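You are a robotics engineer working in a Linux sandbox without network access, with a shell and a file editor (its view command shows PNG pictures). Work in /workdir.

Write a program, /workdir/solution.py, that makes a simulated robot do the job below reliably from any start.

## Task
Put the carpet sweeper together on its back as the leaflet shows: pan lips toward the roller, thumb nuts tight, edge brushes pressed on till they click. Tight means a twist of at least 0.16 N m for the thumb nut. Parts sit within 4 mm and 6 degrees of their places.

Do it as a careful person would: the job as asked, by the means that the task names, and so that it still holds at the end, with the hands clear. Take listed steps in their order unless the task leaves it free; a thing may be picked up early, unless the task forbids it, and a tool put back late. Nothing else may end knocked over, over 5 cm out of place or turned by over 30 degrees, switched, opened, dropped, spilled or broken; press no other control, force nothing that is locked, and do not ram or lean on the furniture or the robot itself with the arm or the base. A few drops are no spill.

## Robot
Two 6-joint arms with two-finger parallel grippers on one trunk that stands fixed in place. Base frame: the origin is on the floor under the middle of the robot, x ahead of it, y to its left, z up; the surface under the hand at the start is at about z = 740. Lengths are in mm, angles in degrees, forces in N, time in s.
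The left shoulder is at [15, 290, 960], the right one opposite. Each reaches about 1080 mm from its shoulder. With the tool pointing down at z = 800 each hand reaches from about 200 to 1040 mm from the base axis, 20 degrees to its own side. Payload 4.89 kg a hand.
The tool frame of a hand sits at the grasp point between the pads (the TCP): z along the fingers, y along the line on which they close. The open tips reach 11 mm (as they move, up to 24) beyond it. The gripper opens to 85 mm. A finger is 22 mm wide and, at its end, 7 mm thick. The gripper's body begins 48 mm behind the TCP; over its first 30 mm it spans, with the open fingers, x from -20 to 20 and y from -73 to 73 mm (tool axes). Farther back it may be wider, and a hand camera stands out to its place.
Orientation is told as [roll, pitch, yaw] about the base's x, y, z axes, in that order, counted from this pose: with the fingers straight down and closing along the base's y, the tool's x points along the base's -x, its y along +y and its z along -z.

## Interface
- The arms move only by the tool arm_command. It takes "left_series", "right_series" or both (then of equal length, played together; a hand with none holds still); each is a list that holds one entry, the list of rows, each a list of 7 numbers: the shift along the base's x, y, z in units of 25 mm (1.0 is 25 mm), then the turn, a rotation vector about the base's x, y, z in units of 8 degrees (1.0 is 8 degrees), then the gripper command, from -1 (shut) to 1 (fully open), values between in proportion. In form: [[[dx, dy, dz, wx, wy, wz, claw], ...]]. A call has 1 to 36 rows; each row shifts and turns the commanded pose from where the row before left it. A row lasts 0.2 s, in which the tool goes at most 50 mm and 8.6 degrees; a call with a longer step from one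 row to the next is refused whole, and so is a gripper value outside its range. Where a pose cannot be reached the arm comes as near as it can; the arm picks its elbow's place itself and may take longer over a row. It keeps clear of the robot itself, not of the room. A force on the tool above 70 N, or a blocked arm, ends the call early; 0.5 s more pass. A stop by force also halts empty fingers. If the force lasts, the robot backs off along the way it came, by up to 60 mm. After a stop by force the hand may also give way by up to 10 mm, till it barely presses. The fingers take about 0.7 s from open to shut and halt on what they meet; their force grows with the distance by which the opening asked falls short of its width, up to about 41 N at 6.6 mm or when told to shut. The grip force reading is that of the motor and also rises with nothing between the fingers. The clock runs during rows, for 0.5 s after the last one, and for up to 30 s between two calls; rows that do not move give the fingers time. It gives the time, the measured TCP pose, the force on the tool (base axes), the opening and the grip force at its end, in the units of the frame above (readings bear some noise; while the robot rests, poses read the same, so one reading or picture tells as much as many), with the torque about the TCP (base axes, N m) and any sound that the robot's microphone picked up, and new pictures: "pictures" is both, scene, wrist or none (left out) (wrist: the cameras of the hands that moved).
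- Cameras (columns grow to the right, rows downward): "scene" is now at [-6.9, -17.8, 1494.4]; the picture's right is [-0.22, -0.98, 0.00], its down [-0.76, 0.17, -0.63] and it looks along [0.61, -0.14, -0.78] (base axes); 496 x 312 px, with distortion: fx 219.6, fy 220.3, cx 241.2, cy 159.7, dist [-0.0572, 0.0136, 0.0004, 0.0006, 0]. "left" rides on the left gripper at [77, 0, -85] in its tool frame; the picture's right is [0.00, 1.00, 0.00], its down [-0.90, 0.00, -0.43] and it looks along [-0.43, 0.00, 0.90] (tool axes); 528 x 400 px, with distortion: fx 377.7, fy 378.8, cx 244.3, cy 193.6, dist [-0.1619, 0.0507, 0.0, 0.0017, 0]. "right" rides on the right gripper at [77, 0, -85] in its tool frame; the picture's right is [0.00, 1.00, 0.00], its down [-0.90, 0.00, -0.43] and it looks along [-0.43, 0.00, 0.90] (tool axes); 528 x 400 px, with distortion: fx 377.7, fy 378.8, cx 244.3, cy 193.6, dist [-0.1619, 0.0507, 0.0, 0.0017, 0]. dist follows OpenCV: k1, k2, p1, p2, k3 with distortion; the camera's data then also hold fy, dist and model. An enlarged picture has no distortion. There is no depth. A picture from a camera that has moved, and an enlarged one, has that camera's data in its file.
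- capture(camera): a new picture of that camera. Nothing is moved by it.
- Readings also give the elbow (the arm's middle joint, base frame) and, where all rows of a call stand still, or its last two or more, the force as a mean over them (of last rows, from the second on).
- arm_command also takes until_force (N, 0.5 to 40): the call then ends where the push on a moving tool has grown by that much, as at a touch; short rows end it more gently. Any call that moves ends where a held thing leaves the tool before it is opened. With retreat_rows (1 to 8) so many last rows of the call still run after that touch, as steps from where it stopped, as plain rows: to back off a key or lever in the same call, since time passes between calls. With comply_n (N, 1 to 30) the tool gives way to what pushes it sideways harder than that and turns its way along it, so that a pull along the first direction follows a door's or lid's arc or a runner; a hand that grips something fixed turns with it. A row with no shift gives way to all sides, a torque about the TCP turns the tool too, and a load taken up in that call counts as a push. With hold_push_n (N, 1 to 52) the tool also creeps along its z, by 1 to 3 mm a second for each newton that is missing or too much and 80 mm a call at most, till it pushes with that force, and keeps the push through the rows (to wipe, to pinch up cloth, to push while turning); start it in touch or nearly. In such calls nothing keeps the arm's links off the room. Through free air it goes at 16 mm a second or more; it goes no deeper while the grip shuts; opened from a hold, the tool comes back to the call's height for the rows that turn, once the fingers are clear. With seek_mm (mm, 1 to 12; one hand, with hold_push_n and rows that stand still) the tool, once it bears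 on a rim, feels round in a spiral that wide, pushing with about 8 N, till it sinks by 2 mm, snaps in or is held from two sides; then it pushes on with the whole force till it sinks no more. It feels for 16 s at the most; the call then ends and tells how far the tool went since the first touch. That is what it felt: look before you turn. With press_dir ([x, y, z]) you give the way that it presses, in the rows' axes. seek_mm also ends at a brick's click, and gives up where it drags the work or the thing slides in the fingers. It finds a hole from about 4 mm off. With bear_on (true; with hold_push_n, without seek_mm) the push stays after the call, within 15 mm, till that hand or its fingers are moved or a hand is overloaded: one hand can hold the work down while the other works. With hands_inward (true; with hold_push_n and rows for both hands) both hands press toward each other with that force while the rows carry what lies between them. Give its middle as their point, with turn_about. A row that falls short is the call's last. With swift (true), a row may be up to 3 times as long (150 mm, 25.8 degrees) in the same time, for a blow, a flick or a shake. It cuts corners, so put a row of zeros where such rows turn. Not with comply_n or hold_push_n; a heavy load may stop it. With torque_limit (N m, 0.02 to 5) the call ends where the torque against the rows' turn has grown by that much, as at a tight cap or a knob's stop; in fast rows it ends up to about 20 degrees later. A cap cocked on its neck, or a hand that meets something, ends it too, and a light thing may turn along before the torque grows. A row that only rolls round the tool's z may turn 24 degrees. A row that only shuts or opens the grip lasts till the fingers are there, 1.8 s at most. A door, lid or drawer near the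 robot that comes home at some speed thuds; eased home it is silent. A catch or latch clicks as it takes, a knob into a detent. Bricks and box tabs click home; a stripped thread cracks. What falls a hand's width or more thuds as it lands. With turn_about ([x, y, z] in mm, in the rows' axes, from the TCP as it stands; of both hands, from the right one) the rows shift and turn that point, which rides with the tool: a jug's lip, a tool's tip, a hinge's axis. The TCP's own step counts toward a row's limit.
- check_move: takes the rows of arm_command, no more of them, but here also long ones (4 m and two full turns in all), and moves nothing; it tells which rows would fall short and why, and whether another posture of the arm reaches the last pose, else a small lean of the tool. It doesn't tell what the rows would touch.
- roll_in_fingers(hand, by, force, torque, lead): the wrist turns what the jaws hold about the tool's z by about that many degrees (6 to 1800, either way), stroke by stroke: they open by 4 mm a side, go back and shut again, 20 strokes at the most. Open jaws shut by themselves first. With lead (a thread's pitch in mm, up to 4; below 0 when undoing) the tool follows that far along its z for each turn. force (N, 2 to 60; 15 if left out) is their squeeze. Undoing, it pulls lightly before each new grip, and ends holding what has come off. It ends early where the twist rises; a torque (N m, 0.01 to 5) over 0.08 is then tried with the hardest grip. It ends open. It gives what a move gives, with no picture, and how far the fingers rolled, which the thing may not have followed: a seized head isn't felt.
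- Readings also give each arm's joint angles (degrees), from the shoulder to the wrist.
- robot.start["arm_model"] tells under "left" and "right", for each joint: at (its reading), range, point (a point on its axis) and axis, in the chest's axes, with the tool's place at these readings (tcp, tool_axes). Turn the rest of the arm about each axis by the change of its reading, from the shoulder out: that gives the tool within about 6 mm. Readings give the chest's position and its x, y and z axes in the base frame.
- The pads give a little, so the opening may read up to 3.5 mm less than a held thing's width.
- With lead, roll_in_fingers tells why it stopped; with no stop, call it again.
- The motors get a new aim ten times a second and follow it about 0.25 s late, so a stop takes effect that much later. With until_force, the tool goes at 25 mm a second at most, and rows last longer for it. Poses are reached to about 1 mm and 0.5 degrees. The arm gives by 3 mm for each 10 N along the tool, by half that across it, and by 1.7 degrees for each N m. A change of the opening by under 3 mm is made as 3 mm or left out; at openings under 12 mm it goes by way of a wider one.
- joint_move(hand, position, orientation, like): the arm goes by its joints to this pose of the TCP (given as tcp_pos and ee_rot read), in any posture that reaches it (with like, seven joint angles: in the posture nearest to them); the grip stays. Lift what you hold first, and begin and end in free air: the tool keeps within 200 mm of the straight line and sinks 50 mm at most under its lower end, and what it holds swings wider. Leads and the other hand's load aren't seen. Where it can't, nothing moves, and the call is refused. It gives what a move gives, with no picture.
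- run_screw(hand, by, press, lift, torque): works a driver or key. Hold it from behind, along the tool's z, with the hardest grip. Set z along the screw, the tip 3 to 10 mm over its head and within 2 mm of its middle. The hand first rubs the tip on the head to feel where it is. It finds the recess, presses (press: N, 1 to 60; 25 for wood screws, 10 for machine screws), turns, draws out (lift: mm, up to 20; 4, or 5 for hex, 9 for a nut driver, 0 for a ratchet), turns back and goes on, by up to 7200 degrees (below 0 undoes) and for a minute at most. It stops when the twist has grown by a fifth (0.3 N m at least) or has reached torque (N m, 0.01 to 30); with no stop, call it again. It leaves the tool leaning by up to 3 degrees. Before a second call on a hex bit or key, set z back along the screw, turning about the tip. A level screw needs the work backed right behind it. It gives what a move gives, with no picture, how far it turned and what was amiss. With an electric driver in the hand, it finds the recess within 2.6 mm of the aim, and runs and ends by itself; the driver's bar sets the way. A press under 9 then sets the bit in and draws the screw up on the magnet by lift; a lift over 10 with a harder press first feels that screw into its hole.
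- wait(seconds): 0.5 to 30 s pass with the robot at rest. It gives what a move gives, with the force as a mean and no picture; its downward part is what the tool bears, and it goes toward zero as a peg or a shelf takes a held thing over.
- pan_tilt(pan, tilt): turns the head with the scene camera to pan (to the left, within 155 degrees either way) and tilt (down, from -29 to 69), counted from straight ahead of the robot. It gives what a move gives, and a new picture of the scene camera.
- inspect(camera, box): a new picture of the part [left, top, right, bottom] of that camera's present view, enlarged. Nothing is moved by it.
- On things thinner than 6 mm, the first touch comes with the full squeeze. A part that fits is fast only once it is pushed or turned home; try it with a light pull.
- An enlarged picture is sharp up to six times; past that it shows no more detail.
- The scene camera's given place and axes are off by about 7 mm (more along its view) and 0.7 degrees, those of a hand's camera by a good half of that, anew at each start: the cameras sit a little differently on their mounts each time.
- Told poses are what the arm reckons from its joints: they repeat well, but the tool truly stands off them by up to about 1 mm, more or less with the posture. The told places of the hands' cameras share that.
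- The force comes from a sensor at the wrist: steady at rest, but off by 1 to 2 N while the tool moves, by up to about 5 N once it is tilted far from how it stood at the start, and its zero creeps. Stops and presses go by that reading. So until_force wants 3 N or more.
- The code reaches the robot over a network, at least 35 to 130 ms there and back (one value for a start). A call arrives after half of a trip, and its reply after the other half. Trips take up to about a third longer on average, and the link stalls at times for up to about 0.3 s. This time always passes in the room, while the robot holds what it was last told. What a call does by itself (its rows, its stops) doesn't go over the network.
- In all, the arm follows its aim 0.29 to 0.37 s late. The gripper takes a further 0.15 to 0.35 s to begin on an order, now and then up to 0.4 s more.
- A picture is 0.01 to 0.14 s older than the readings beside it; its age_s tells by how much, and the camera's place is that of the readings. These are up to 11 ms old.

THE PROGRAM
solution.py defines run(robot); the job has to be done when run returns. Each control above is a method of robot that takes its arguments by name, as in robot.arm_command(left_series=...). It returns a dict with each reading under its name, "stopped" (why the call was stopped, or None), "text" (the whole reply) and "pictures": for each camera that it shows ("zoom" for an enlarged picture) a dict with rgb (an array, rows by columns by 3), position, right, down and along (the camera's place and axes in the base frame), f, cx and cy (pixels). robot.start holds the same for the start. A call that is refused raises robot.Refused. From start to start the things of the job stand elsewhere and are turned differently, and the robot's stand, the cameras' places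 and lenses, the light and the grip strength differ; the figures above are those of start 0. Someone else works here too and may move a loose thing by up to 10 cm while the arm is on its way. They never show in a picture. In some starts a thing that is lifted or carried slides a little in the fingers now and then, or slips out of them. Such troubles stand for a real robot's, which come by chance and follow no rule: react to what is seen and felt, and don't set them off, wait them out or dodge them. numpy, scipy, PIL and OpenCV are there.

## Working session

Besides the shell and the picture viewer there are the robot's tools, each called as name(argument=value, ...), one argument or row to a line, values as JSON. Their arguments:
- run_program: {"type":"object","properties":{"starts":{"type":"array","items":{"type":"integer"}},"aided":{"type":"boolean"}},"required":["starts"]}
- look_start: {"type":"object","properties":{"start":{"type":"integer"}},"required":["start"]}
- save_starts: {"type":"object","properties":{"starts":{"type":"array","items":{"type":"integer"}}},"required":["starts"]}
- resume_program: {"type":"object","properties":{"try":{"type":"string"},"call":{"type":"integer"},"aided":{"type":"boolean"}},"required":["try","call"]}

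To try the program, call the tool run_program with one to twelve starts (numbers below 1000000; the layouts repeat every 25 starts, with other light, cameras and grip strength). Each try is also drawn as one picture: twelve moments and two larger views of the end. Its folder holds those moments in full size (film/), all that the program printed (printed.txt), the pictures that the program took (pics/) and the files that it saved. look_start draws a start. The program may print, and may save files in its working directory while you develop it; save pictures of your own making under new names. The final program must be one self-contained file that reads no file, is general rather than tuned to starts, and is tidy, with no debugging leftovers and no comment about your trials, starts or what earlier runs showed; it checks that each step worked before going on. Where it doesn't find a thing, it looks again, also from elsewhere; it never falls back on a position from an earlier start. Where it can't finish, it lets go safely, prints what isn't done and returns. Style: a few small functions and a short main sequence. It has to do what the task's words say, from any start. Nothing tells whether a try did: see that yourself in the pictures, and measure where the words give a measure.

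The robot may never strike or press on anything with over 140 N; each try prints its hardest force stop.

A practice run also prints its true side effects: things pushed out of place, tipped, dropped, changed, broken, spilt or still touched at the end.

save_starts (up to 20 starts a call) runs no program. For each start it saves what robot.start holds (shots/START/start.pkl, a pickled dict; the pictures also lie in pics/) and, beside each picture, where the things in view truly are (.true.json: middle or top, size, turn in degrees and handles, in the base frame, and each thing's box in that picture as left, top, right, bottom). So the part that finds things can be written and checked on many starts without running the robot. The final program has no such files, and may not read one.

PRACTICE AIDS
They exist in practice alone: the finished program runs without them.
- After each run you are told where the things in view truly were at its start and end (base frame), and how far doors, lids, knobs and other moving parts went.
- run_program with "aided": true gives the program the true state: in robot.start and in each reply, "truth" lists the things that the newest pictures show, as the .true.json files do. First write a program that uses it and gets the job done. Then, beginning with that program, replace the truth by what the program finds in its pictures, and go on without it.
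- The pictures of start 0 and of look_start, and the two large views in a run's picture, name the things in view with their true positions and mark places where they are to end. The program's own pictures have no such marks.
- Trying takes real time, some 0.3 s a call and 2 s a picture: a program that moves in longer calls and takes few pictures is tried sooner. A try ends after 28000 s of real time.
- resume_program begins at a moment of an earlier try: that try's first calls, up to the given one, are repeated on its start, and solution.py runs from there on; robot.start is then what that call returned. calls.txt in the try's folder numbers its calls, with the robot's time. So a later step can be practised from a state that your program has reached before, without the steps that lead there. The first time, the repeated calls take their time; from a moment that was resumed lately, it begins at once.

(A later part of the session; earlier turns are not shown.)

run_program(
  starts=[0,4,11,2,12,17,19,1,16,7,13,15],
  aided=true,
)

```text
start 0: the program ran to its end; ended at 905 s after 497 calls; force stops 1, the hardest at 70 N; side effects: none; picture: runs/019_start0/film.png
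truly, at the start (base frame, mm): dust pan middle [669.0, -490.0, 769.0], turned -17.0 degrees; dust pan middle [548.0, -445.0, 769.0], turned -104.0 degrees; brush roller middle [461.0, -419.0, 780.0], turned -104.0 degrees; sweeper wheel middle [790.0, 175.0, 780.0], turned -104.0 degrees; sweeper wheel middle [767.0, 78.0, 780.0], turned -104.0 degrees; sweeper wheel middle [708.0, 195.0, 780.0], turned -104.0 degrees; sweeper wheel middle [684.0, 98.0, 780.0], turned -104.0 degrees; axle cover middle [608.0, 168.0, 760.0], turned -14.0 degrees; axle cover middle [530.0, 187.0, 760.0], turned -14.0 degrees; wiper strip middle [382.0, -405.0, 767.0], turned -104.0 degrees; thumb nut middle [534.0, -33.0, 755.0], turned 13.0 degrees; thumb nut middle [469.0, 26.0, 755.0], turned 36.0 degrees; thumb nut middle [453.0, 92.0, 752.0], turned 149.0 degrees; thumb nut middle [744.0, 19.0, 755.0], turned -141.0 degrees; edge brush middle [477.0, -220.0, 763.0], turned -59.0 degrees; edge brush middle [466.0, -46.0, 763.0], turned -80.0 degrees
truly, at the end (base frame, mm): dust pan middle [699.0, -171.0, 773.0], turned -103.0 degrees; dust pan middle [579.0, -142.0, 773.0], turned 77.0 degrees; brush roller middle [639.0, -156.0, 783.0], turned -103.0 degrees; sweeper wheel middle [792.0, 178.0, 780.0], turned -103.0 degrees; sweeper wheel middle [769.0, 80.0, 780.0], turned -103.0 degrees; sweeper wheel middle [709.0, 197.0, 780.0], turned -103.0 degrees; sweeper wheel middle [686.0, 100.0, 780.0], turned -103.0 degrees; axle cover middle [609.0, 169.0, 760.0], turned -13.0 degrees; axle cover middle [531.0, 187.0, 760.0], turned -13.0 degrees; wiper strip middle [468.0, -378.0, 750.0], turned -77.0 degrees; thumb nut middle [538.0, -33.0, 755.0], turned 13.0 degrees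; thumb nut middle [471.0, 25.0, 755.0], turned 37.0 degrees; thumb nut middle [455.0, 92.0, 751.0], turned 151.0 degrees; thumb nut middle [746.0, 21.0, 755.0], turned -140.0 degrees; edge brush middle [482.0, -220.0, 763.0], turned -58.0 degrees; edge brush middle [469.0, -46.0, 763.0], turned -80.0 degrees
GAVE UP wiper strip
The sweeper is put together.
fitted 3 mishaps 18 real 1535

start 4: the program ran to its end; ended at 1252 s after 691 calls; force stops 0; side effects: none; picture: runs/019_start4/film.png
truly, at the start (base frame, mm): dust pan middle [899.0, -322.0, 766.0], turned -16.0 degrees; dust pan middle [713.0, -336.0, 769.0], turned -87.0 degrees; brush roller middle [622.0, -336.0, 780.0], turned -87.0 degrees; sweeper wheel middle [764.0, 328.0, 780.0], turned -87.0 degrees; sweeper wheel middle [769.0, 228.0, 780.0], turned -87.0 degrees; sweeper wheel middle [679.0, 323.0, 780.0], turned -87.0 degrees; sweeper wheel middle [685.0, 223.0, 780.0], turned -87.0 degrees; axle cover middle [591.0, 268.0, 760.0], turned 3.0 degrees; axle cover middle [511.0, 263.0, 760.0], turned 3.0 degrees; wiper strip middle [542.0, -346.0, 767.0], turned -87.0 degrees; thumb nut middle [782.0, 171.0, 755.0], turned 13.0 degrees; thumb nut middle [663.0, 169.0, 755.0], turned 81.0 degrees; thumb nut middle [497.0, 140.0, 755.0], turned -54.0 degrees; thumb nut middle [455.0, 234.0, 746.0], turned 79.0 degrees; edge brush middle [577.0, 3.0, 763.0], turned 41.0 degrees; edge brush middle [494.0, -179.0, 763.0], turned 26.0 degrees
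truly, at the end (base frame, mm): dust pan middle [773.0, -33.0, 773.0], turned -87.0 degrees; dust pan middle [672.0, -272.0, 777.0], turned -58.0 degrees; brush roller middle [711.0, -35.0, 783.0], turned -87.0 degrees; sweeper wheel middle [763.0, 328.0, 780.0], turned -87.0 degrees; sweeper wheel middle [769.0, 228.0, 780.0], turned -87.0 degrees; sweeper wheel middle [679.0, 323.0, 780.0], turned -87.0 degrees; sweeper wheel middle [684.0, 223.0, 780.0], turned -87.0 degrees; axle cover middle [591.0, 268.0, 760.0], turned 3.0 degrees; axle cover middle [511.0, 263.0, 760.0], turned 3.0 degrees; wiper strip middle [583.0, -282.0, 750.0], turned -97.0 degrees; thumb nut middle [782.0, 171.0, 755.0], turned 13.0 degrees; thumb nut middle [663.0, 169.0, 755.0], turned 81.0 degrees; thumb nut middle [496.0, 140.0, 755.0], turned -54.0 degrees; thumb nut middle [455.0, 234.0, 746.0], turned 79.0 degrees; edge brush middle [577.0, 3.0, 763.0], turned 41.0 degrees; edge brush middle [494.0, -179.0, 763.0], turned 26.0 degrees
GAVE UP dust pan
GAVE UP wiper strip
The sweeper is put together.
fitted 2 mishaps 22 real 2047

start 11: the program ran to its end; ended at 567 s after 322 calls; force stops 0; side effects: none; picture: runs/019_start11/film.png
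truly, at the start (base frame, mm): dust pan middle [881.0, -409.0, 764.0], turned -140.0 degrees; dust pan middle [670.0, -336.0, 769.0], turned -93.0 degrees; brush roller middle [580.0, -327.0, 780.0], turned -93.0 degrees; sweeper wheel middle [793.0, 318.0, 780.0], turned -93.0 degrees; sweeper wheel middle [788.0, 219.0, 780.0], turned -93.0 degrees; sweeper wheel middle [708.0, 323.0, 780.0], turned -93.0 degrees; sweeper wheel middle [703.0, 223.0, 780.0], turned -93.0 degrees; axle cover middle [615.0, 277.0, 760.0], turned -3.0 degrees; axle cover middle [536.0, 281.0, 760.0], turned -3.0 degrees; wiper strip middle [500.0, -328.0, 767.0], turned -93.0 degrees; thumb nut middle [478.0, 168.0, 751.0], turned 180.0 degrees; thumb nut middle [477.0, 267.0, 746.0], turned 77.0 degrees; thumb nut middle [517.0, 142.0, 755.0], turned -93.0 degrees; thumb nut middle [493.0, 94.0, 755.0], turned 105.0 degrees; edge brush middle [575.0, 6.0, 763.0], turned 70.0 degrees; edge brush middle [478.0, -26.0, 763.0], turned 44.0 degrees
truly, at the end (base frame, mm): dust pan middle [641.0, -34.0, 773.0], turned 87.0 degrees; dust pan middle [762.0, -40.0, 773.0], turned -93.0 degrees; brush roller middle [702.0, -37.0, 783.0], turned -93.0 degrees; sweeper wheel middle [793.0, 318.0, 780.0], turned -93.0 degrees; sweeper wheel middle [788.0, 218.0, 780.0], turned -93.0 degrees; sweeper wheel middle [708.0, 323.0, 780.0], turned -93.0 degrees; sweeper wheel middle [703.0, 223.0, 780.0], turned -93.0 degrees; axle cover middle [615.0, 277.0, 760.0], turned -3.0 degrees; axle cover middle [536.0, 281.0, 760.0], turned -3.0 degrees; wiper strip middle [797.0, -43.0, 791.0], turned -93.0 degrees; thumb nut middle [478.0, 168.0, 751.0], turned 179.0 degrees; thumb nut middle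 [477.0, 267.0, 746.0], turned 77.0 degrees; thumb nut middle [518.0, 142.0, 755.0], turned -93.0 degrees; thumb nut middle [493.0, 94.0, 755.0], turned 105.0 degrees; edge brush middle [575.0, 6.0, 763.0], turned 70.0 degrees; edge brush middle [478.0, -26.0, 763.0], turned 44.0 degrees
The sweeper is put together.
fitted 4 mishaps 7 real 1082

start 2: the program ran to its end; ended at 915 s after 513 calls; force stops 0; side effects: none; picture: runs/019_start2/film.png
truly, at the start (base frame, mm): dust pan middle [733.0, -493.0, 766.0], turned -26.0 degrees; dust pan middle [568.0, -416.0, 769.0], turned 75.0 degrees; brush roller middle [470.0, -428.0, 780.0], turned -98.0 degrees; sweeper wheel middle [735.0, 198.0, 780.0], turned -98.0 degrees; sweeper wheel middle [722.0, 99.0, 780.0], turned -98.0 degrees; sweeper wheel middle [651.0, 209.0, 780.0], turned -98.0 degrees; sweeper wheel middle [638.0, 110.0, 780.0], turned -98.0 degrees; axle cover middle [555.0, 171.0, 760.0], turned -8.0 degrees; axle cover middle [475.0, 182.0, 760.0], turned -8.0 degrees; wiper strip middle [389.0, -422.0, 767.0], turned -98.0 degrees; thumb nut middle [394.0, -11.0, 751.0], turned 51.0 degrees; thumb nut middle [462.0, -12.0, 755.0], turned -177.0 degrees; thumb nut middle [430.0, 233.0, 751.0], turned -131.0 degrees; thumb nut middle [379.0, -109.0, 746.0], turned 86.0 degrees; edge brush middle [354.0, -240.0, 752.0], turned 64.0 degrees; edge brush middle [465.0, -117.0, 763.0], turned 111.0 degrees
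truly, at the end (base frame, mm): dust pan middle [734.0, -493.0, 766.0], turned -26.0 degrees; dust pan middle [568.0, -415.0, 769.0], turned 75.0 degrees; brush roller middle [469.0, -428.0, 780.0], turned -98.0 degrees; sweeper wheel middle [566.0, -246.0, 783.0], turned -97.0 degrees; sweeper wheel middle [664.0, -52.0, 783.0], turned -97.0 degrees; sweeper wheel middle [637.0, -256.0, 783.0], turned -97.0 degrees; sweeper wheel middle [592.0, -42.0, 783.0], turned 83.0 degrees; axle cover middle [555.0, 171.0, 760.0], turned -8.0 degrees; axle cover middle [475.0, 182.0, 760.0], turned -8.0 degrees; wiper strip middle [708.0, -161.0, 791.0], turned -98.0 degrees; thumb nut middle [394.0, -11.0, 751.0], turned 52.0 degrees; thumb nut middle [462.0, -12.0, 755.0], turned -177.0 degrees; thumb nut middle [429.0, 233.0, 751.0], turned -131.0 degrees; thumb nut middle [379.0, -109.0, 746.0], turned 86.0 degrees; edge brush middle [354.0, -240.0, 752.0], turned 64.0 degrees; edge brush middle [465.0, -117.0, 763.0], turned 111.0 degrees
The sweeper is put together.
fitted 5 mishaps 10 real 1631

start 12: the program ran to its end; ended at 629 s after 348 calls; force stops 0; side effects: none; picture: runs/019_start12/film.png
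truly, at the start (base frame, mm): dust pan middle [878.0, -181.0, 768.0], turned 130.0 degrees; dust pan middle [721.0, -153.0, 769.0], turned -80.0 degrees; brush roller middle [631.0, -164.0, 780.0], turned -80.0 degrees; sweeper wheel middle [695.0, 512.0, 780.0], turned -80.0 degrees; sweeper wheel middle [712.0, 414.0, 780.0], turned -80.0 degrees; sweeper wheel middle [611.0, 498.0, 780.0], turned -80.0 degrees; sweeper wheel middle [628.0, 399.0, 780.0], turned -80.0 degrees; axle cover middle [530.0, 433.0, 760.0], turned 10.0 degrees; axle cover middle [452.0, 419.0, 760.0], turned 10.0 degrees; wiper strip middle [553.0, -183.0, 767.0], turned -80.0 degrees; thumb nut middle [696.0, 338.0, 755.0], turned 7.0 degrees; thumb nut middle [536.0, 252.0, 755.0], turned -163.0 degrees; thumb nut middle [397.0, 421.0, 751.0], turned 174.0 degrees; thumb nut middle [439.0, 193.0, 752.0], turned -44.0 degrees; edge brush middle [538.0, 184.0, 763.0], turned -11.0 degrees; edge brush middle [489.0, -5.0, 763.0], turned 51.0 degrees
truly, at the end (base frame, mm): dust pan middle [878.0, -181.0, 768.0], turned 130.0 degrees; dust pan middle [721.0, -153.0, 769.0], turned -80.0 degrees; brush roller middle [631.0, -164.0, 780.0], turned -80.0 degrees; sweeper wheel middle [668.0, 37.0, 783.0], turned -80.0 degrees; sweeper wheel middle [632.0, 240.0, 783.0], turned -80.0 degrees; sweeper wheel middle [739.0, 50.0, 783.0], turned -80.0 degrees; sweeper wheel middle [703.0, 253.0, 783.0], turned 100.0 degrees; axle cover middle [530.0, 433.0, 760.0], turned 10.0 degrees; axle cover middle [452.0, 419.0, 760.0], turned 10.0 degrees; wiper strip middle [779.0, 162.0, 791.0], turned -80.0 degrees; thumb nut middle [696.0, 338.0, 755.0], turned 7.0 degrees; thumb nut middle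 [536.0, 252.0, 755.0], turned -163.0 degrees; thumb nut middle [396.0, 421.0, 751.0], turned 174.0 degrees; thumb nut middle [439.0, 193.0, 752.0], turned -44.0 degrees; edge brush middle [538.0, 184.0, 763.0], turned -11.0 degrees; edge brush middle [489.0, -5.0, 763.0], turned 51.0 degrees
The sweeper is put together.
fitted 5 mishaps 5 real 1285

start 17: the program ran to its end; ended at 805 s after 429 calls; force stops 0; side effects: none; picture: runs/019_start17/film.png
truly, at the start (base frame, mm): dust pan middle [785.0, -474.0, 769.0], turned 150.0 degrees; dust pan middle [650.0, -469.0, 769.0], turned -104.0 degrees; brush roller middle [573.0, -410.0, 780.0], turned -103.0 degrees; sweeper wheel middle [897.0, 187.0, 780.0], turned -103.0 degrees; sweeper wheel middle [874.0, 90.0, 780.0], turned -103.0 degrees; sweeper wheel middle [814.0, 206.0, 780.0], turned -103.0 degrees; sweeper wheel middle [791.0, 109.0, 780.0], turned -103.0 degrees; axle cover middle [714.0, 178.0, 760.0], turned -13.0 degrees; axle cover middle [636.0, 196.0, 760.0], turned -13.0 degrees; wiper strip middle [494.0, -397.0, 767.0], turned -103.0 degrees; thumb nut middle [620.0, 74.0, 755.0], turned -14.0 degrees; thumb nut middle [524.0, -35.0, 746.0], turned 111.0 degrees; thumb nut middle [598.0, 15.0, 755.0], turned 27.0 degrees; thumb nut middle [590.0, 235.0, 751.0], turned 15.0 degrees; edge brush middle [596.0, -191.0, 763.0], turned 67.0 degrees; edge brush middle [506.0, -174.0, 763.0], turned -157.0 degrees
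truly, at the end (base frame, mm): dust pan middle [785.0, -474.0, 769.0], turned 150.0 degrees; dust pan middle [650.0, -469.0, 769.0], turned -104.0 degrees; brush roller middle [573.0, -410.0, 780.0], turned -103.0 degrees; sweeper wheel middle [1147.0, 169.0, 766.0], turned 174.0 degrees; sweeper wheel middle [756.0, -255.0, 783.0], turned -103.0 degrees; sweeper wheel middle [686.0, -239.0, 783.0], turned -103.0 degrees; sweeper wheel middle [803.0, -55.0, 783.0], turned 77.0 degrees; axle cover middle [715.0, 178.0, 760.0], turned -13.0 degrees; axle cover middle [637.0, 196.0, 760.0], turned -13.0 degrees; wiper strip middle [837.0, -170.0, 791.0], turned -103.0 degrees; thumb nut middle [621.0, 74.0, 755.0], turned -14.0 degrees; thumb nut middle [524.0, -35.0, 746.0], turned 111.0 degrees; thumb nut middle [598.0, 15.0, 755.0], turned 27.0 degrees; thumb nut middle [590.0, 235.0, 751.0], turned 14.0 degrees; edge brush middle [596.0, -191.0, 763.0], turned 67.0 degrees; edge brush middle [507.0, -174.0, 763.0], turned -157.0 degrees
FAILED wheel
The sweeper is put together.
fitted 4 mishaps 3 real 1409

start 19: the program ran to its end; ended at 1108 s after 570 calls; force stops 0; side effects: none; picture: runs/019_start19/film.png
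truly, at the start (base frame, mm): dust pan middle [872.0, -303.0, 767.0], turned -21.0 degrees; dust pan middle [712.0, -271.0, 769.0], turned -86.0 degrees; brush roller middle [621.0, -273.0, 780.0], turned -86.0 degrees; sweeper wheel middle [750.0, 394.0, 780.0], turned -86.0 degrees; sweeper wheel middle [758.0, 294.0, 780.0], turned -86.0 degrees; sweeper wheel middle [665.0, 387.0, 780.0], turned -86.0 degrees; sweeper wheel middle [673.0, 288.0, 780.0], turned -86.0 degrees; axle cover middle [579.0, 331.0, 760.0], turned 4.0 degrees; axle cover middle [499.0, 324.0, 760.0], turned 4.0 degrees; wiper strip middle [541.0, -284.0, 767.0], turned -86.0 degrees; thumb nut middle [465.0, 20.0, 746.0], turned -53.0 degrees; thumb nut middle [442.0, 358.0, 751.0], turned 71.0 degrees; thumb nut middle [564.0, 131.0, 755.0], turned 174.0 degrees; thumb nut middle [451.0, 211.0, 746.0], turned 19.0 degrees; edge brush middle [515.0, -33.0, 763.0], turned -157.0 degrees; edge brush middle [500.0, -195.0, 763.0], turned 16.0 degrees
truly, at the end (base frame, mm): dust pan middle [872.0, -303.0, 767.0], turned -21.0 degrees; dust pan middle [712.0, -271.0, 769.0], turned -86.0 degrees; brush roller middle [621.0, -273.0, 780.0], turned -86.0 degrees; sweeper wheel middle [707.0, 362.0, 768.0], turned 95.0 degrees; sweeper wheel middle [748.0, -70.0, 783.0], turned -86.0 degrees; sweeper wheel middle [676.0, -75.0, 783.0], turned 94.0 degrees; sweeper wheel middle [692.0, 180.0, 772.0], turned -83.0 degrees; axle cover middle [579.0, 331.0, 760.0], turned 4.0 degrees; axle cover middle [499.0, 324.0, 760.0], turned 4.0 degrees; wiper strip middle [800.0, 38.0, 791.0], turned -86.0 degrees; thumb nut middle [465.0, 20.0, 746.0], turned -53.0 degrees; thumb nut middle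 [442.0, 358.0, 751.0], turned 72.0 degrees; thumb nut middle [564.0, 131.0, 755.0], turned 174.0 degrees; thumb nut middle [451.0, 211.0, 746.0], turned 19.0 degrees; edge brush middle [515.0, -33.0, 763.0], turned -157.0 degrees; edge brush middle [500.0, -195.0, 763.0], turned 16.0 degrees
GAVE UP wheel
GAVE UP wheel
The sweeper is put together.
fitted 3 mishaps 13 real 1785

start 1: the program ran to its end; ended at 1175 s after 533 calls; force stops 0; side effects: cs nut on the floor; picture: runs/019_start1/film.png
truly, at the start (base frame, mm): dust pan middle [718.0, -545.0, 760.0], turned -114.0 degrees; dust pan middle [534.0, -472.0, 769.0], turned -104.0 degrees; brush roller middle [447.0, -446.0, 780.0], turned -104.0 degrees; sweeper wheel middle [775.0, 149.0, 780.0], turned -104.0 degrees; sweeper wheel middle [752.0, 52.0, 780.0], turned -104.0 degrees; sweeper wheel middle [693.0, 169.0, 780.0], turned -104.0 degrees; sweeper wheel middle [669.0, 72.0, 780.0], turned -104.0 degrees; axle cover middle [593.0, 141.0, 760.0], turned -14.0 degrees; axle cover middle [515.0, 160.0, 760.0], turned -14.0 degrees; wiper strip middle [368.0, -432.0, 767.0], turned -104.0 degrees; thumb nut middle [637.0, 28.0, 755.0], turned 103.0 degrees; thumb nut middle [403.0, -81.0, 751.0], turned -166.0 degrees; thumb nut middle [455.0, 137.0, 751.0], turned 177.0 degrees; thumb nut middle [423.0, 2.0, 751.0], turned 19.0 degrees; edge brush middle [464.0, -59.0, 763.0], turned 69.0 degrees; edge brush middle [402.0, -193.0, 763.0], turned -140.0 degrees
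truly, at the end (base frame, mm): dust pan middle [718.0, -545.0, 760.0], turned -114.0 degrees; dust pan middle [595.0, -515.0, 769.0], turned -104.0 degrees; brush roller middle [447.0, -446.0, 780.0], turned -104.0 degrees; sweeper wheel middle [776.0, 149.0, 780.0], turned -104.0 degrees; sweeper wheel middle [752.0, 52.0, 780.0], turned -104.0 degrees; sweeper wheel middle [693.0, 169.0, 780.0], turned -104.0 degrees; sweeper wheel middle [669.0, 72.0, 780.0], turned -104.0 degrees; axle cover middle [644.0, -84.0, 794.0], turned -104.0 degrees; axle cover middle [596.0, -284.0, 794.0], turned 77.0 degrees; wiper strip middle [368.0, -432.0, 767.0], turned -104.0 degrees; thumb nut middle [726.0, -103.0, 807.0], turned -172.0 degrees; thumb nut middle [515.0, -264.0, 802.0], turned -61.0 degrees; thumb nut middle [678.0, -303.0, 807.0], turned 10.0 degrees; edge brush middle [464.0, -59.0, 763.0], turned 69.0 degrees; edge brush middle [402.0, -193.0, 763.0], turned -140.0 degrees; edge brush middle [400.0, -140.0, 763.0], turned -106.0 degrees
FAILED thumb nut
The sweeper is put together.
fitted 5 mishaps 10 real 2515

start 16: the program ran to its end; ended at 1500 s after 900 calls; force stops 0; side effects: cs nut on the floor; picture: runs/019_start16/film.png
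truly, at the start (base frame, mm): dust pan middle [870.0, -136.0, 768.0], turned 118.0 degrees; dust pan middle [723.0, -137.0, 769.0], turned -78.0 degrees; brush roller middle [633.0, -152.0, 780.0], turned -78.0 degrees; sweeper wheel middle [668.0, 526.0, 780.0], turned -78.0 degrees; sweeper wheel middle [690.0, 429.0, 780.0], turned -78.0 degrees; sweeper wheel middle [585.0, 508.0, 780.0], turned -78.0 degrees; sweeper wheel middle [607.0, 410.0, 780.0], turned -78.0 degrees; axle cover middle [507.0, 440.0, 760.0], turned 12.0 degrees; axle cover middle [429.0, 423.0, 760.0], turned 12.0 degrees; wiper strip middle [556.0, -174.0, 767.0], turned -78.0 degrees; thumb nut middle [416.0, 207.0, 746.0], turned -48.0 degrees; thumb nut middle [506.0, 225.0, 755.0], turned -98.0 degrees; thumb nut middle [559.0, 323.0, 755.0], turned -79.0 degrees; thumb nut middle [453.0, 279.0, 755.0], turned -93.0 degrees; edge brush middle [565.0, 58.0, 763.0], turned 26.0 degrees; edge brush middle [493.0, -161.0, 752.0], turned -82.0 degrees
truly, at the end (base frame, mm): 
FAILED axle cover
FAILED axle cover
GAVE UP thumb nut
GAVE UP thumb nut
TIMEOUT
fitted 0 mishaps 16 real 2901

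start 7: the program ran to its end; ended at 1126 s after 607 calls; force stops 0; side effects: none; picture: runs/019_start7/film.png
truly, at the start (base frame, mm): dust pan middle [751.0, -448.0, 767.0], turned 28.0 degrees; dust pan middle [608.0, -382.0, 769.0], turned -105.0 degrees; brush roller middle [522.0, -354.0, 780.0], turned -105.0 degrees; sweeper wheel middle [862.0, 234.0, 780.0], turned -105.0 degrees; sweeper wheel middle [837.0, 137.0, 780.0], turned -105.0 degrees; sweeper wheel middle [780.0, 255.0, 780.0], turned -105.0 degrees; sweeper wheel middle [755.0, 159.0, 780.0], turned -105.0 degrees; axle cover middle [680.0, 230.0, 760.0], turned -15.0 degrees; axle cover middle [603.0, 250.0, 760.0], turned -15.0 degrees; wiper strip middle [443.0, -339.0, 767.0], turned -105.0 degrees; thumb nut middle [752.0, 87.0, 755.0], turned -99.0 degrees; thumb nut middle [828.0, 81.0, 755.0], turned -58.0 degrees; thumb nut middle [516.0, 49.0, 755.0], turned -153.0 degrees; thumb nut middle [532.0, 207.0, 746.0], turned 47.0 degrees; edge brush middle [525.0, -174.0, 763.0], turned 27.0 degrees; edge brush middle [562.0, -40.0, 763.0], turned 163.0 degrees
truly, at the end (base frame, mm): dust pan middle [752.0, -449.0, 767.0], turned 28.0 degrees; dust pan middle [609.0, -382.0, 769.0], turned -105.0 degrees; brush roller middle [523.0, -354.0, 780.0], turned -105.0 degrees; sweeper wheel middle [863.0, 234.0, 780.0], turned -105.0 degrees; sweeper wheel middle [838.0, 137.0, 780.0], turned -105.0 degrees; sweeper wheel middle [781.0, 255.0, 780.0], turned -105.0 degrees; sweeper wheel middle [755.0, 158.0, 780.0], turned -105.0 degrees; axle cover middle [727.0, 4.0, 794.0], turned 76.0 degrees; axle cover middle [675.0, -195.0, 794.0], turned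 75.0 degrees; wiper strip middle [444.0, -339.0, 767.0], turned -105.0 degrees; thumb nut middle [753.0, 87.0, 755.0], turned -99.0 degrees; thumb nut middle [829.0, 81.0, 755.0], turned -58.0 degrees; thumb nut middle [516.0, 49.0, 755.0], turned -153.0 degrees; thumb nut middle [532.0, 207.0, 746.0], turned 47.0 degrees; edge brush middle [620.0, -228.0, 795.0], turned 100.0 degrees; edge brush middle [695.0, 59.0, 795.0], turned 12.0 degrees
The sweeper is put together.
fitted 6 mishaps 10 real 2756

start 13: the program ran to its end; ended at 1139 s after 578 calls; force stops 0; side effects: none; picture: runs/019_start13/film.png
truly, at the start (base frame, mm): dust pan middle [806.0, -458.0, 766.0], turned -170.0 degrees; dust pan middle [635.0, -416.0, 769.0], turned -104.0 degrees; brush roller middle [548.0, -388.0, 780.0], turned -104.0 degrees; sweeper wheel middle [884.0, 202.0, 780.0], turned -104.0 degrees; sweeper wheel middle [859.0, 105.0, 780.0], turned -104.0 degrees; sweeper wheel middle [802.0, 223.0, 780.0], turned -104.0 degrees; sweeper wheel middle [777.0, 126.0, 780.0], turned -104.0 degrees; axle cover middle [702.0, 197.0, 760.0], turned -14.0 degrees; axle cover middle [624.0, 217.0, 760.0], turned -14.0 degrees; wiper strip middle [469.0, -373.0, 767.0], turned -104.0 degrees; thumb nut middle [596.0, 58.0, 755.0], turned -44.0 degrees; thumb nut middle [773.0, 69.0, 755.0], turned 62.0 degrees; thumb nut middle [560.0, 92.0, 755.0], turned 151.0 degrees; thumb nut middle [552.0, 49.0, 755.0], turned -22.0 degrees; edge brush middle [564.0, -234.0, 763.0], turned 87.0 degrees; edge brush middle [469.0, -241.0, 763.0], turned 14.0 degrees
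truly, at the end (base frame, mm): dust pan middle [807.0, -459.0, 766.0], turned -170.0 degrees; dust pan middle [635.0, -416.0, 769.0], turned -104.0 degrees; brush roller middle [549.0, -389.0, 780.0], turned -104.0 degrees; sweeper wheel middle [885.0, 202.0, 780.0], turned -104.0 degrees; sweeper wheel middle [860.0, 105.0, 780.0], turned -104.0 degrees; sweeper wheel middle [802.0, 223.0, 780.0], turned -104.0 degrees; sweeper wheel middle [778.0, 126.0, 780.0], turned -104.0 degrees; axle cover middle [700.0, -228.0, 794.0], turned -104.0 degrees; axle cover middle [751.0, -29.0, 794.0], turned 76.0 degrees; wiper strip middle [470.0, -374.0, 767.0], turned -104.0 degrees; thumb nut middle [597.0, 57.0, 755.0], turned -44.0 degrees; thumb nut middle [774.0, 69.0, 755.0], turned 62.0 degrees; thumb nut middle [561.0, 92.0, 755.0], turned 151.0 degrees; thumb nut middle [552.0, 49.0, 755.0], turned -22.0 degrees; edge brush middle [646.0, -261.0, 795.0], turned 132.0 degrees; edge brush middle [804.0, 4.0, 795.0], turned 3.0 degrees
The sweeper is put together.
fitted 6 mishaps 10 real 2754

start 15: the program ran to its end; ended at 1259 s after 678 calls; force stops 0; side effects: none; picture: runs/019_start15/film.png
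truly, at the start (base frame, mm): dust pan middle [768.0, -483.0, 766.0], turned 131.0 degrees; dust pan middle [586.0, -439.0, 769.0], turned -93.0 degrees; brush roller middle [496.0, -428.0, 780.0], turned -93.0 degrees; sweeper wheel middle [713.0, 215.0, 780.0], turned -93.0 degrees; sweeper wheel middle [707.0, 115.0, 780.0], turned -93.0 degrees; sweeper wheel middle [628.0, 220.0, 780.0], turned -93.0 degrees; sweeper wheel middle [622.0, 120.0, 780.0], turned -93.0 degrees; axle cover middle [535.0, 175.0, 760.0], turned -3.0 degrees; axle cover middle [455.0, 180.0, 760.0], turned -3.0 degrees; wiper strip middle [415.0, -429.0, 767.0], turned -93.0 degrees; thumb nut middle [705.0, 54.0, 755.0], turned 97.0 degrees; thumb nut middle [395.0, 52.0, 751.0], turned -77.0 degrees; thumb nut middle [390.0, -39.0, 751.0], turned 149.0 degrees; thumb nut middle [402.0, 195.0, 751.0], turned 132.0 degrees; edge brush middle [373.0, -138.0, 752.0], turned -98.0 degrees; edge brush middle [475.0, -126.0, 763.0], turned -39.0 degrees
truly, at the end (base frame, mm): dust pan middle [769.0, -483.0, 765.0], turned 131.0 degrees; dust pan middle [586.0, -439.0, 769.0], turned -93.0 degrees; brush roller middle [496.0, -429.0, 780.0], turned -93.0 degrees; sweeper wheel middle [713.0, 215.0, 780.0], turned -93.0 degrees; sweeper wheel middle [708.0, 115.0, 780.0], turned -93.0 degrees; sweeper wheel middle [629.0, 220.0, 780.0], turned -93.0 degrees; sweeper wheel middle [623.0, 120.0, 780.0], turned -93.0 degrees; axle cover middle [614.0, -243.0, 794.0], turned -93.0 degrees; axle cover middle [627.0, -38.0, 794.0], turned 87.0 degrees; wiper strip middle [415.0, -429.0, 767.0], turned -93.0 degrees; thumb nut middle [615.0, 71.0, 755.0], turned 92.0 degrees; thumb nut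 middle [395.0, 52.0, 751.0], turned -75.0 degrees; thumb nut middle [390.0, -39.0, 751.0], turned 150.0 degrees; thumb nut middle [402.0, 195.0, 751.0], turned 132.0 degrees; edge brush middle [672.0, 5.0, 795.0], turned -100.0 degrees; edge brush middle [567.0, -286.0, 795.0], turned -23.0 degrees
FAILED edge brush
The sweeper is put together.
fitted 5 mishaps 8 real 2837
```

```bash
cd /workdir; ls dev dev/src; wc -l dev/src/*; cat dev/build.sh dev/lg.sh dev/opt.py
```

```text
dev:
arm0.py
base.py
build.sh
c1.py
c2.py
cal.pkl
cal3.py
collect.py
data.py
dims.py
e2.pkl
e2.py
ev.py
fit3.npy
fitdims.py
geo.py
hook.py
ih.py
lg.sh
m.py
m2.py
m3.py
m4.py
m5.py
mkopt.py
mont.py
mont0.png
mont1.png
opt.py
recal.py
shellmove.py
smoke.py
sol.py
src
src_v1
src_v2
src_v3
sub.py
sv.py
t.py
t10.py
t11.py
t12.py
t13.py
t14.py
t2.py
t3.py
t5.py
t6.py
t7.py
t8.py
t9.py
t_cal.py
truthframe.py
v.png
v2.png
vw.py
x_map.py

dev/src:
10_base.py
20_view.py
30_hand.py
40_shell.py
50_parts.py
60_bench.py
70_plan.py
80_handle.py
  114 dev/src/10_base.py
  170 dev/src/20_view.py
  153 dev/src/30_hand.py
   97 dev/src/40_shell.py
  261 dev/src/50_parts.py
  118 dev/src/60_bench.py
  114 dev/src/70_plan.py
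  274 dev/src/80_handle.py
 1301 total
#!/bin/bash
# build.sh [extra files]: solution.py = src + extras ; dev/sol.py = src
cd /workdir; cat dev/src/*.py > dev/sol.py; cat dev/src/*.py "$@" > solution.py; python3 -m py_compile solution.py
#!/bin/bash
sed -e 's/  */ /g' runs/$1/log.txt
OPT.update({'screw': 'flipped', 'go_on': True, 'limit': 1500, 'per_part': 400, 'by_start': {549.5: {'kinds': ['pan', 'roller', 'strip'], 'drops': {'dust pan': 2, 'brush roller': 2, 'wiper strip': 1}, 'off': {'wiper strip': (0, 2.6)}}, 563.0: {'kinds': ['pan', 'roller', 'strip'], 'drops': {'dust pan': 2, 'brush roller': 2, 'wiper strip': 1}, 'off': {'wiper strip': (0, 2.6)}}, 545.7: {'kinds': ['pan', 'roller', 'strip'], 'drops': {'dust pan': 2, 'brush roller': 2, 'wiper strip': 1}, 'off': {'wiper strip': (0, 2.6)}}, 630.5: {'kinds': ['wheel', 'strip'], 'drops': {'wheel': 1}, 'off': {'wiper strip': (0, 2.6)}}, 555.8: {'kinds': ['wheel', 'strip'], 'drops': {'wheel': 1}, 'off': {'wiper strip': (0, 2.6)}}, 595.6: {'kinds': ['wheel', 'strip'], 'drops': {'wheel': 1}, 'off': {'wiper strip': (0, 2.6)}}, 525.2: {'kinds': ['wheel', 'strip'], 'drops': {'wheel': 1}, 'off': {'wiper strip': (0, 2.6)}}, 540.9: {'kinds': ['cover', 'nut'], 'drops': {'axle cover': 2, 'thumb nut': 2}}, 489.5: {'kinds': ['cover', 'nut'], 'drops': {'axle cover': 2, 'thumb nut': 2}}, 518.3: {'kinds': ['cover', 'brush'], 'drops': {'axle cover': 1, 'edge brush': 2}}, 534.7: {'kinds': ['cover', 'brush'], 'drops': {'axle cover': 1, 'edge brush': 2}}, 554.6: {'kinds': ['cover', 'brush'], 'drops': {'axle cover': 1, 'edge brush': 2}}}})
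```

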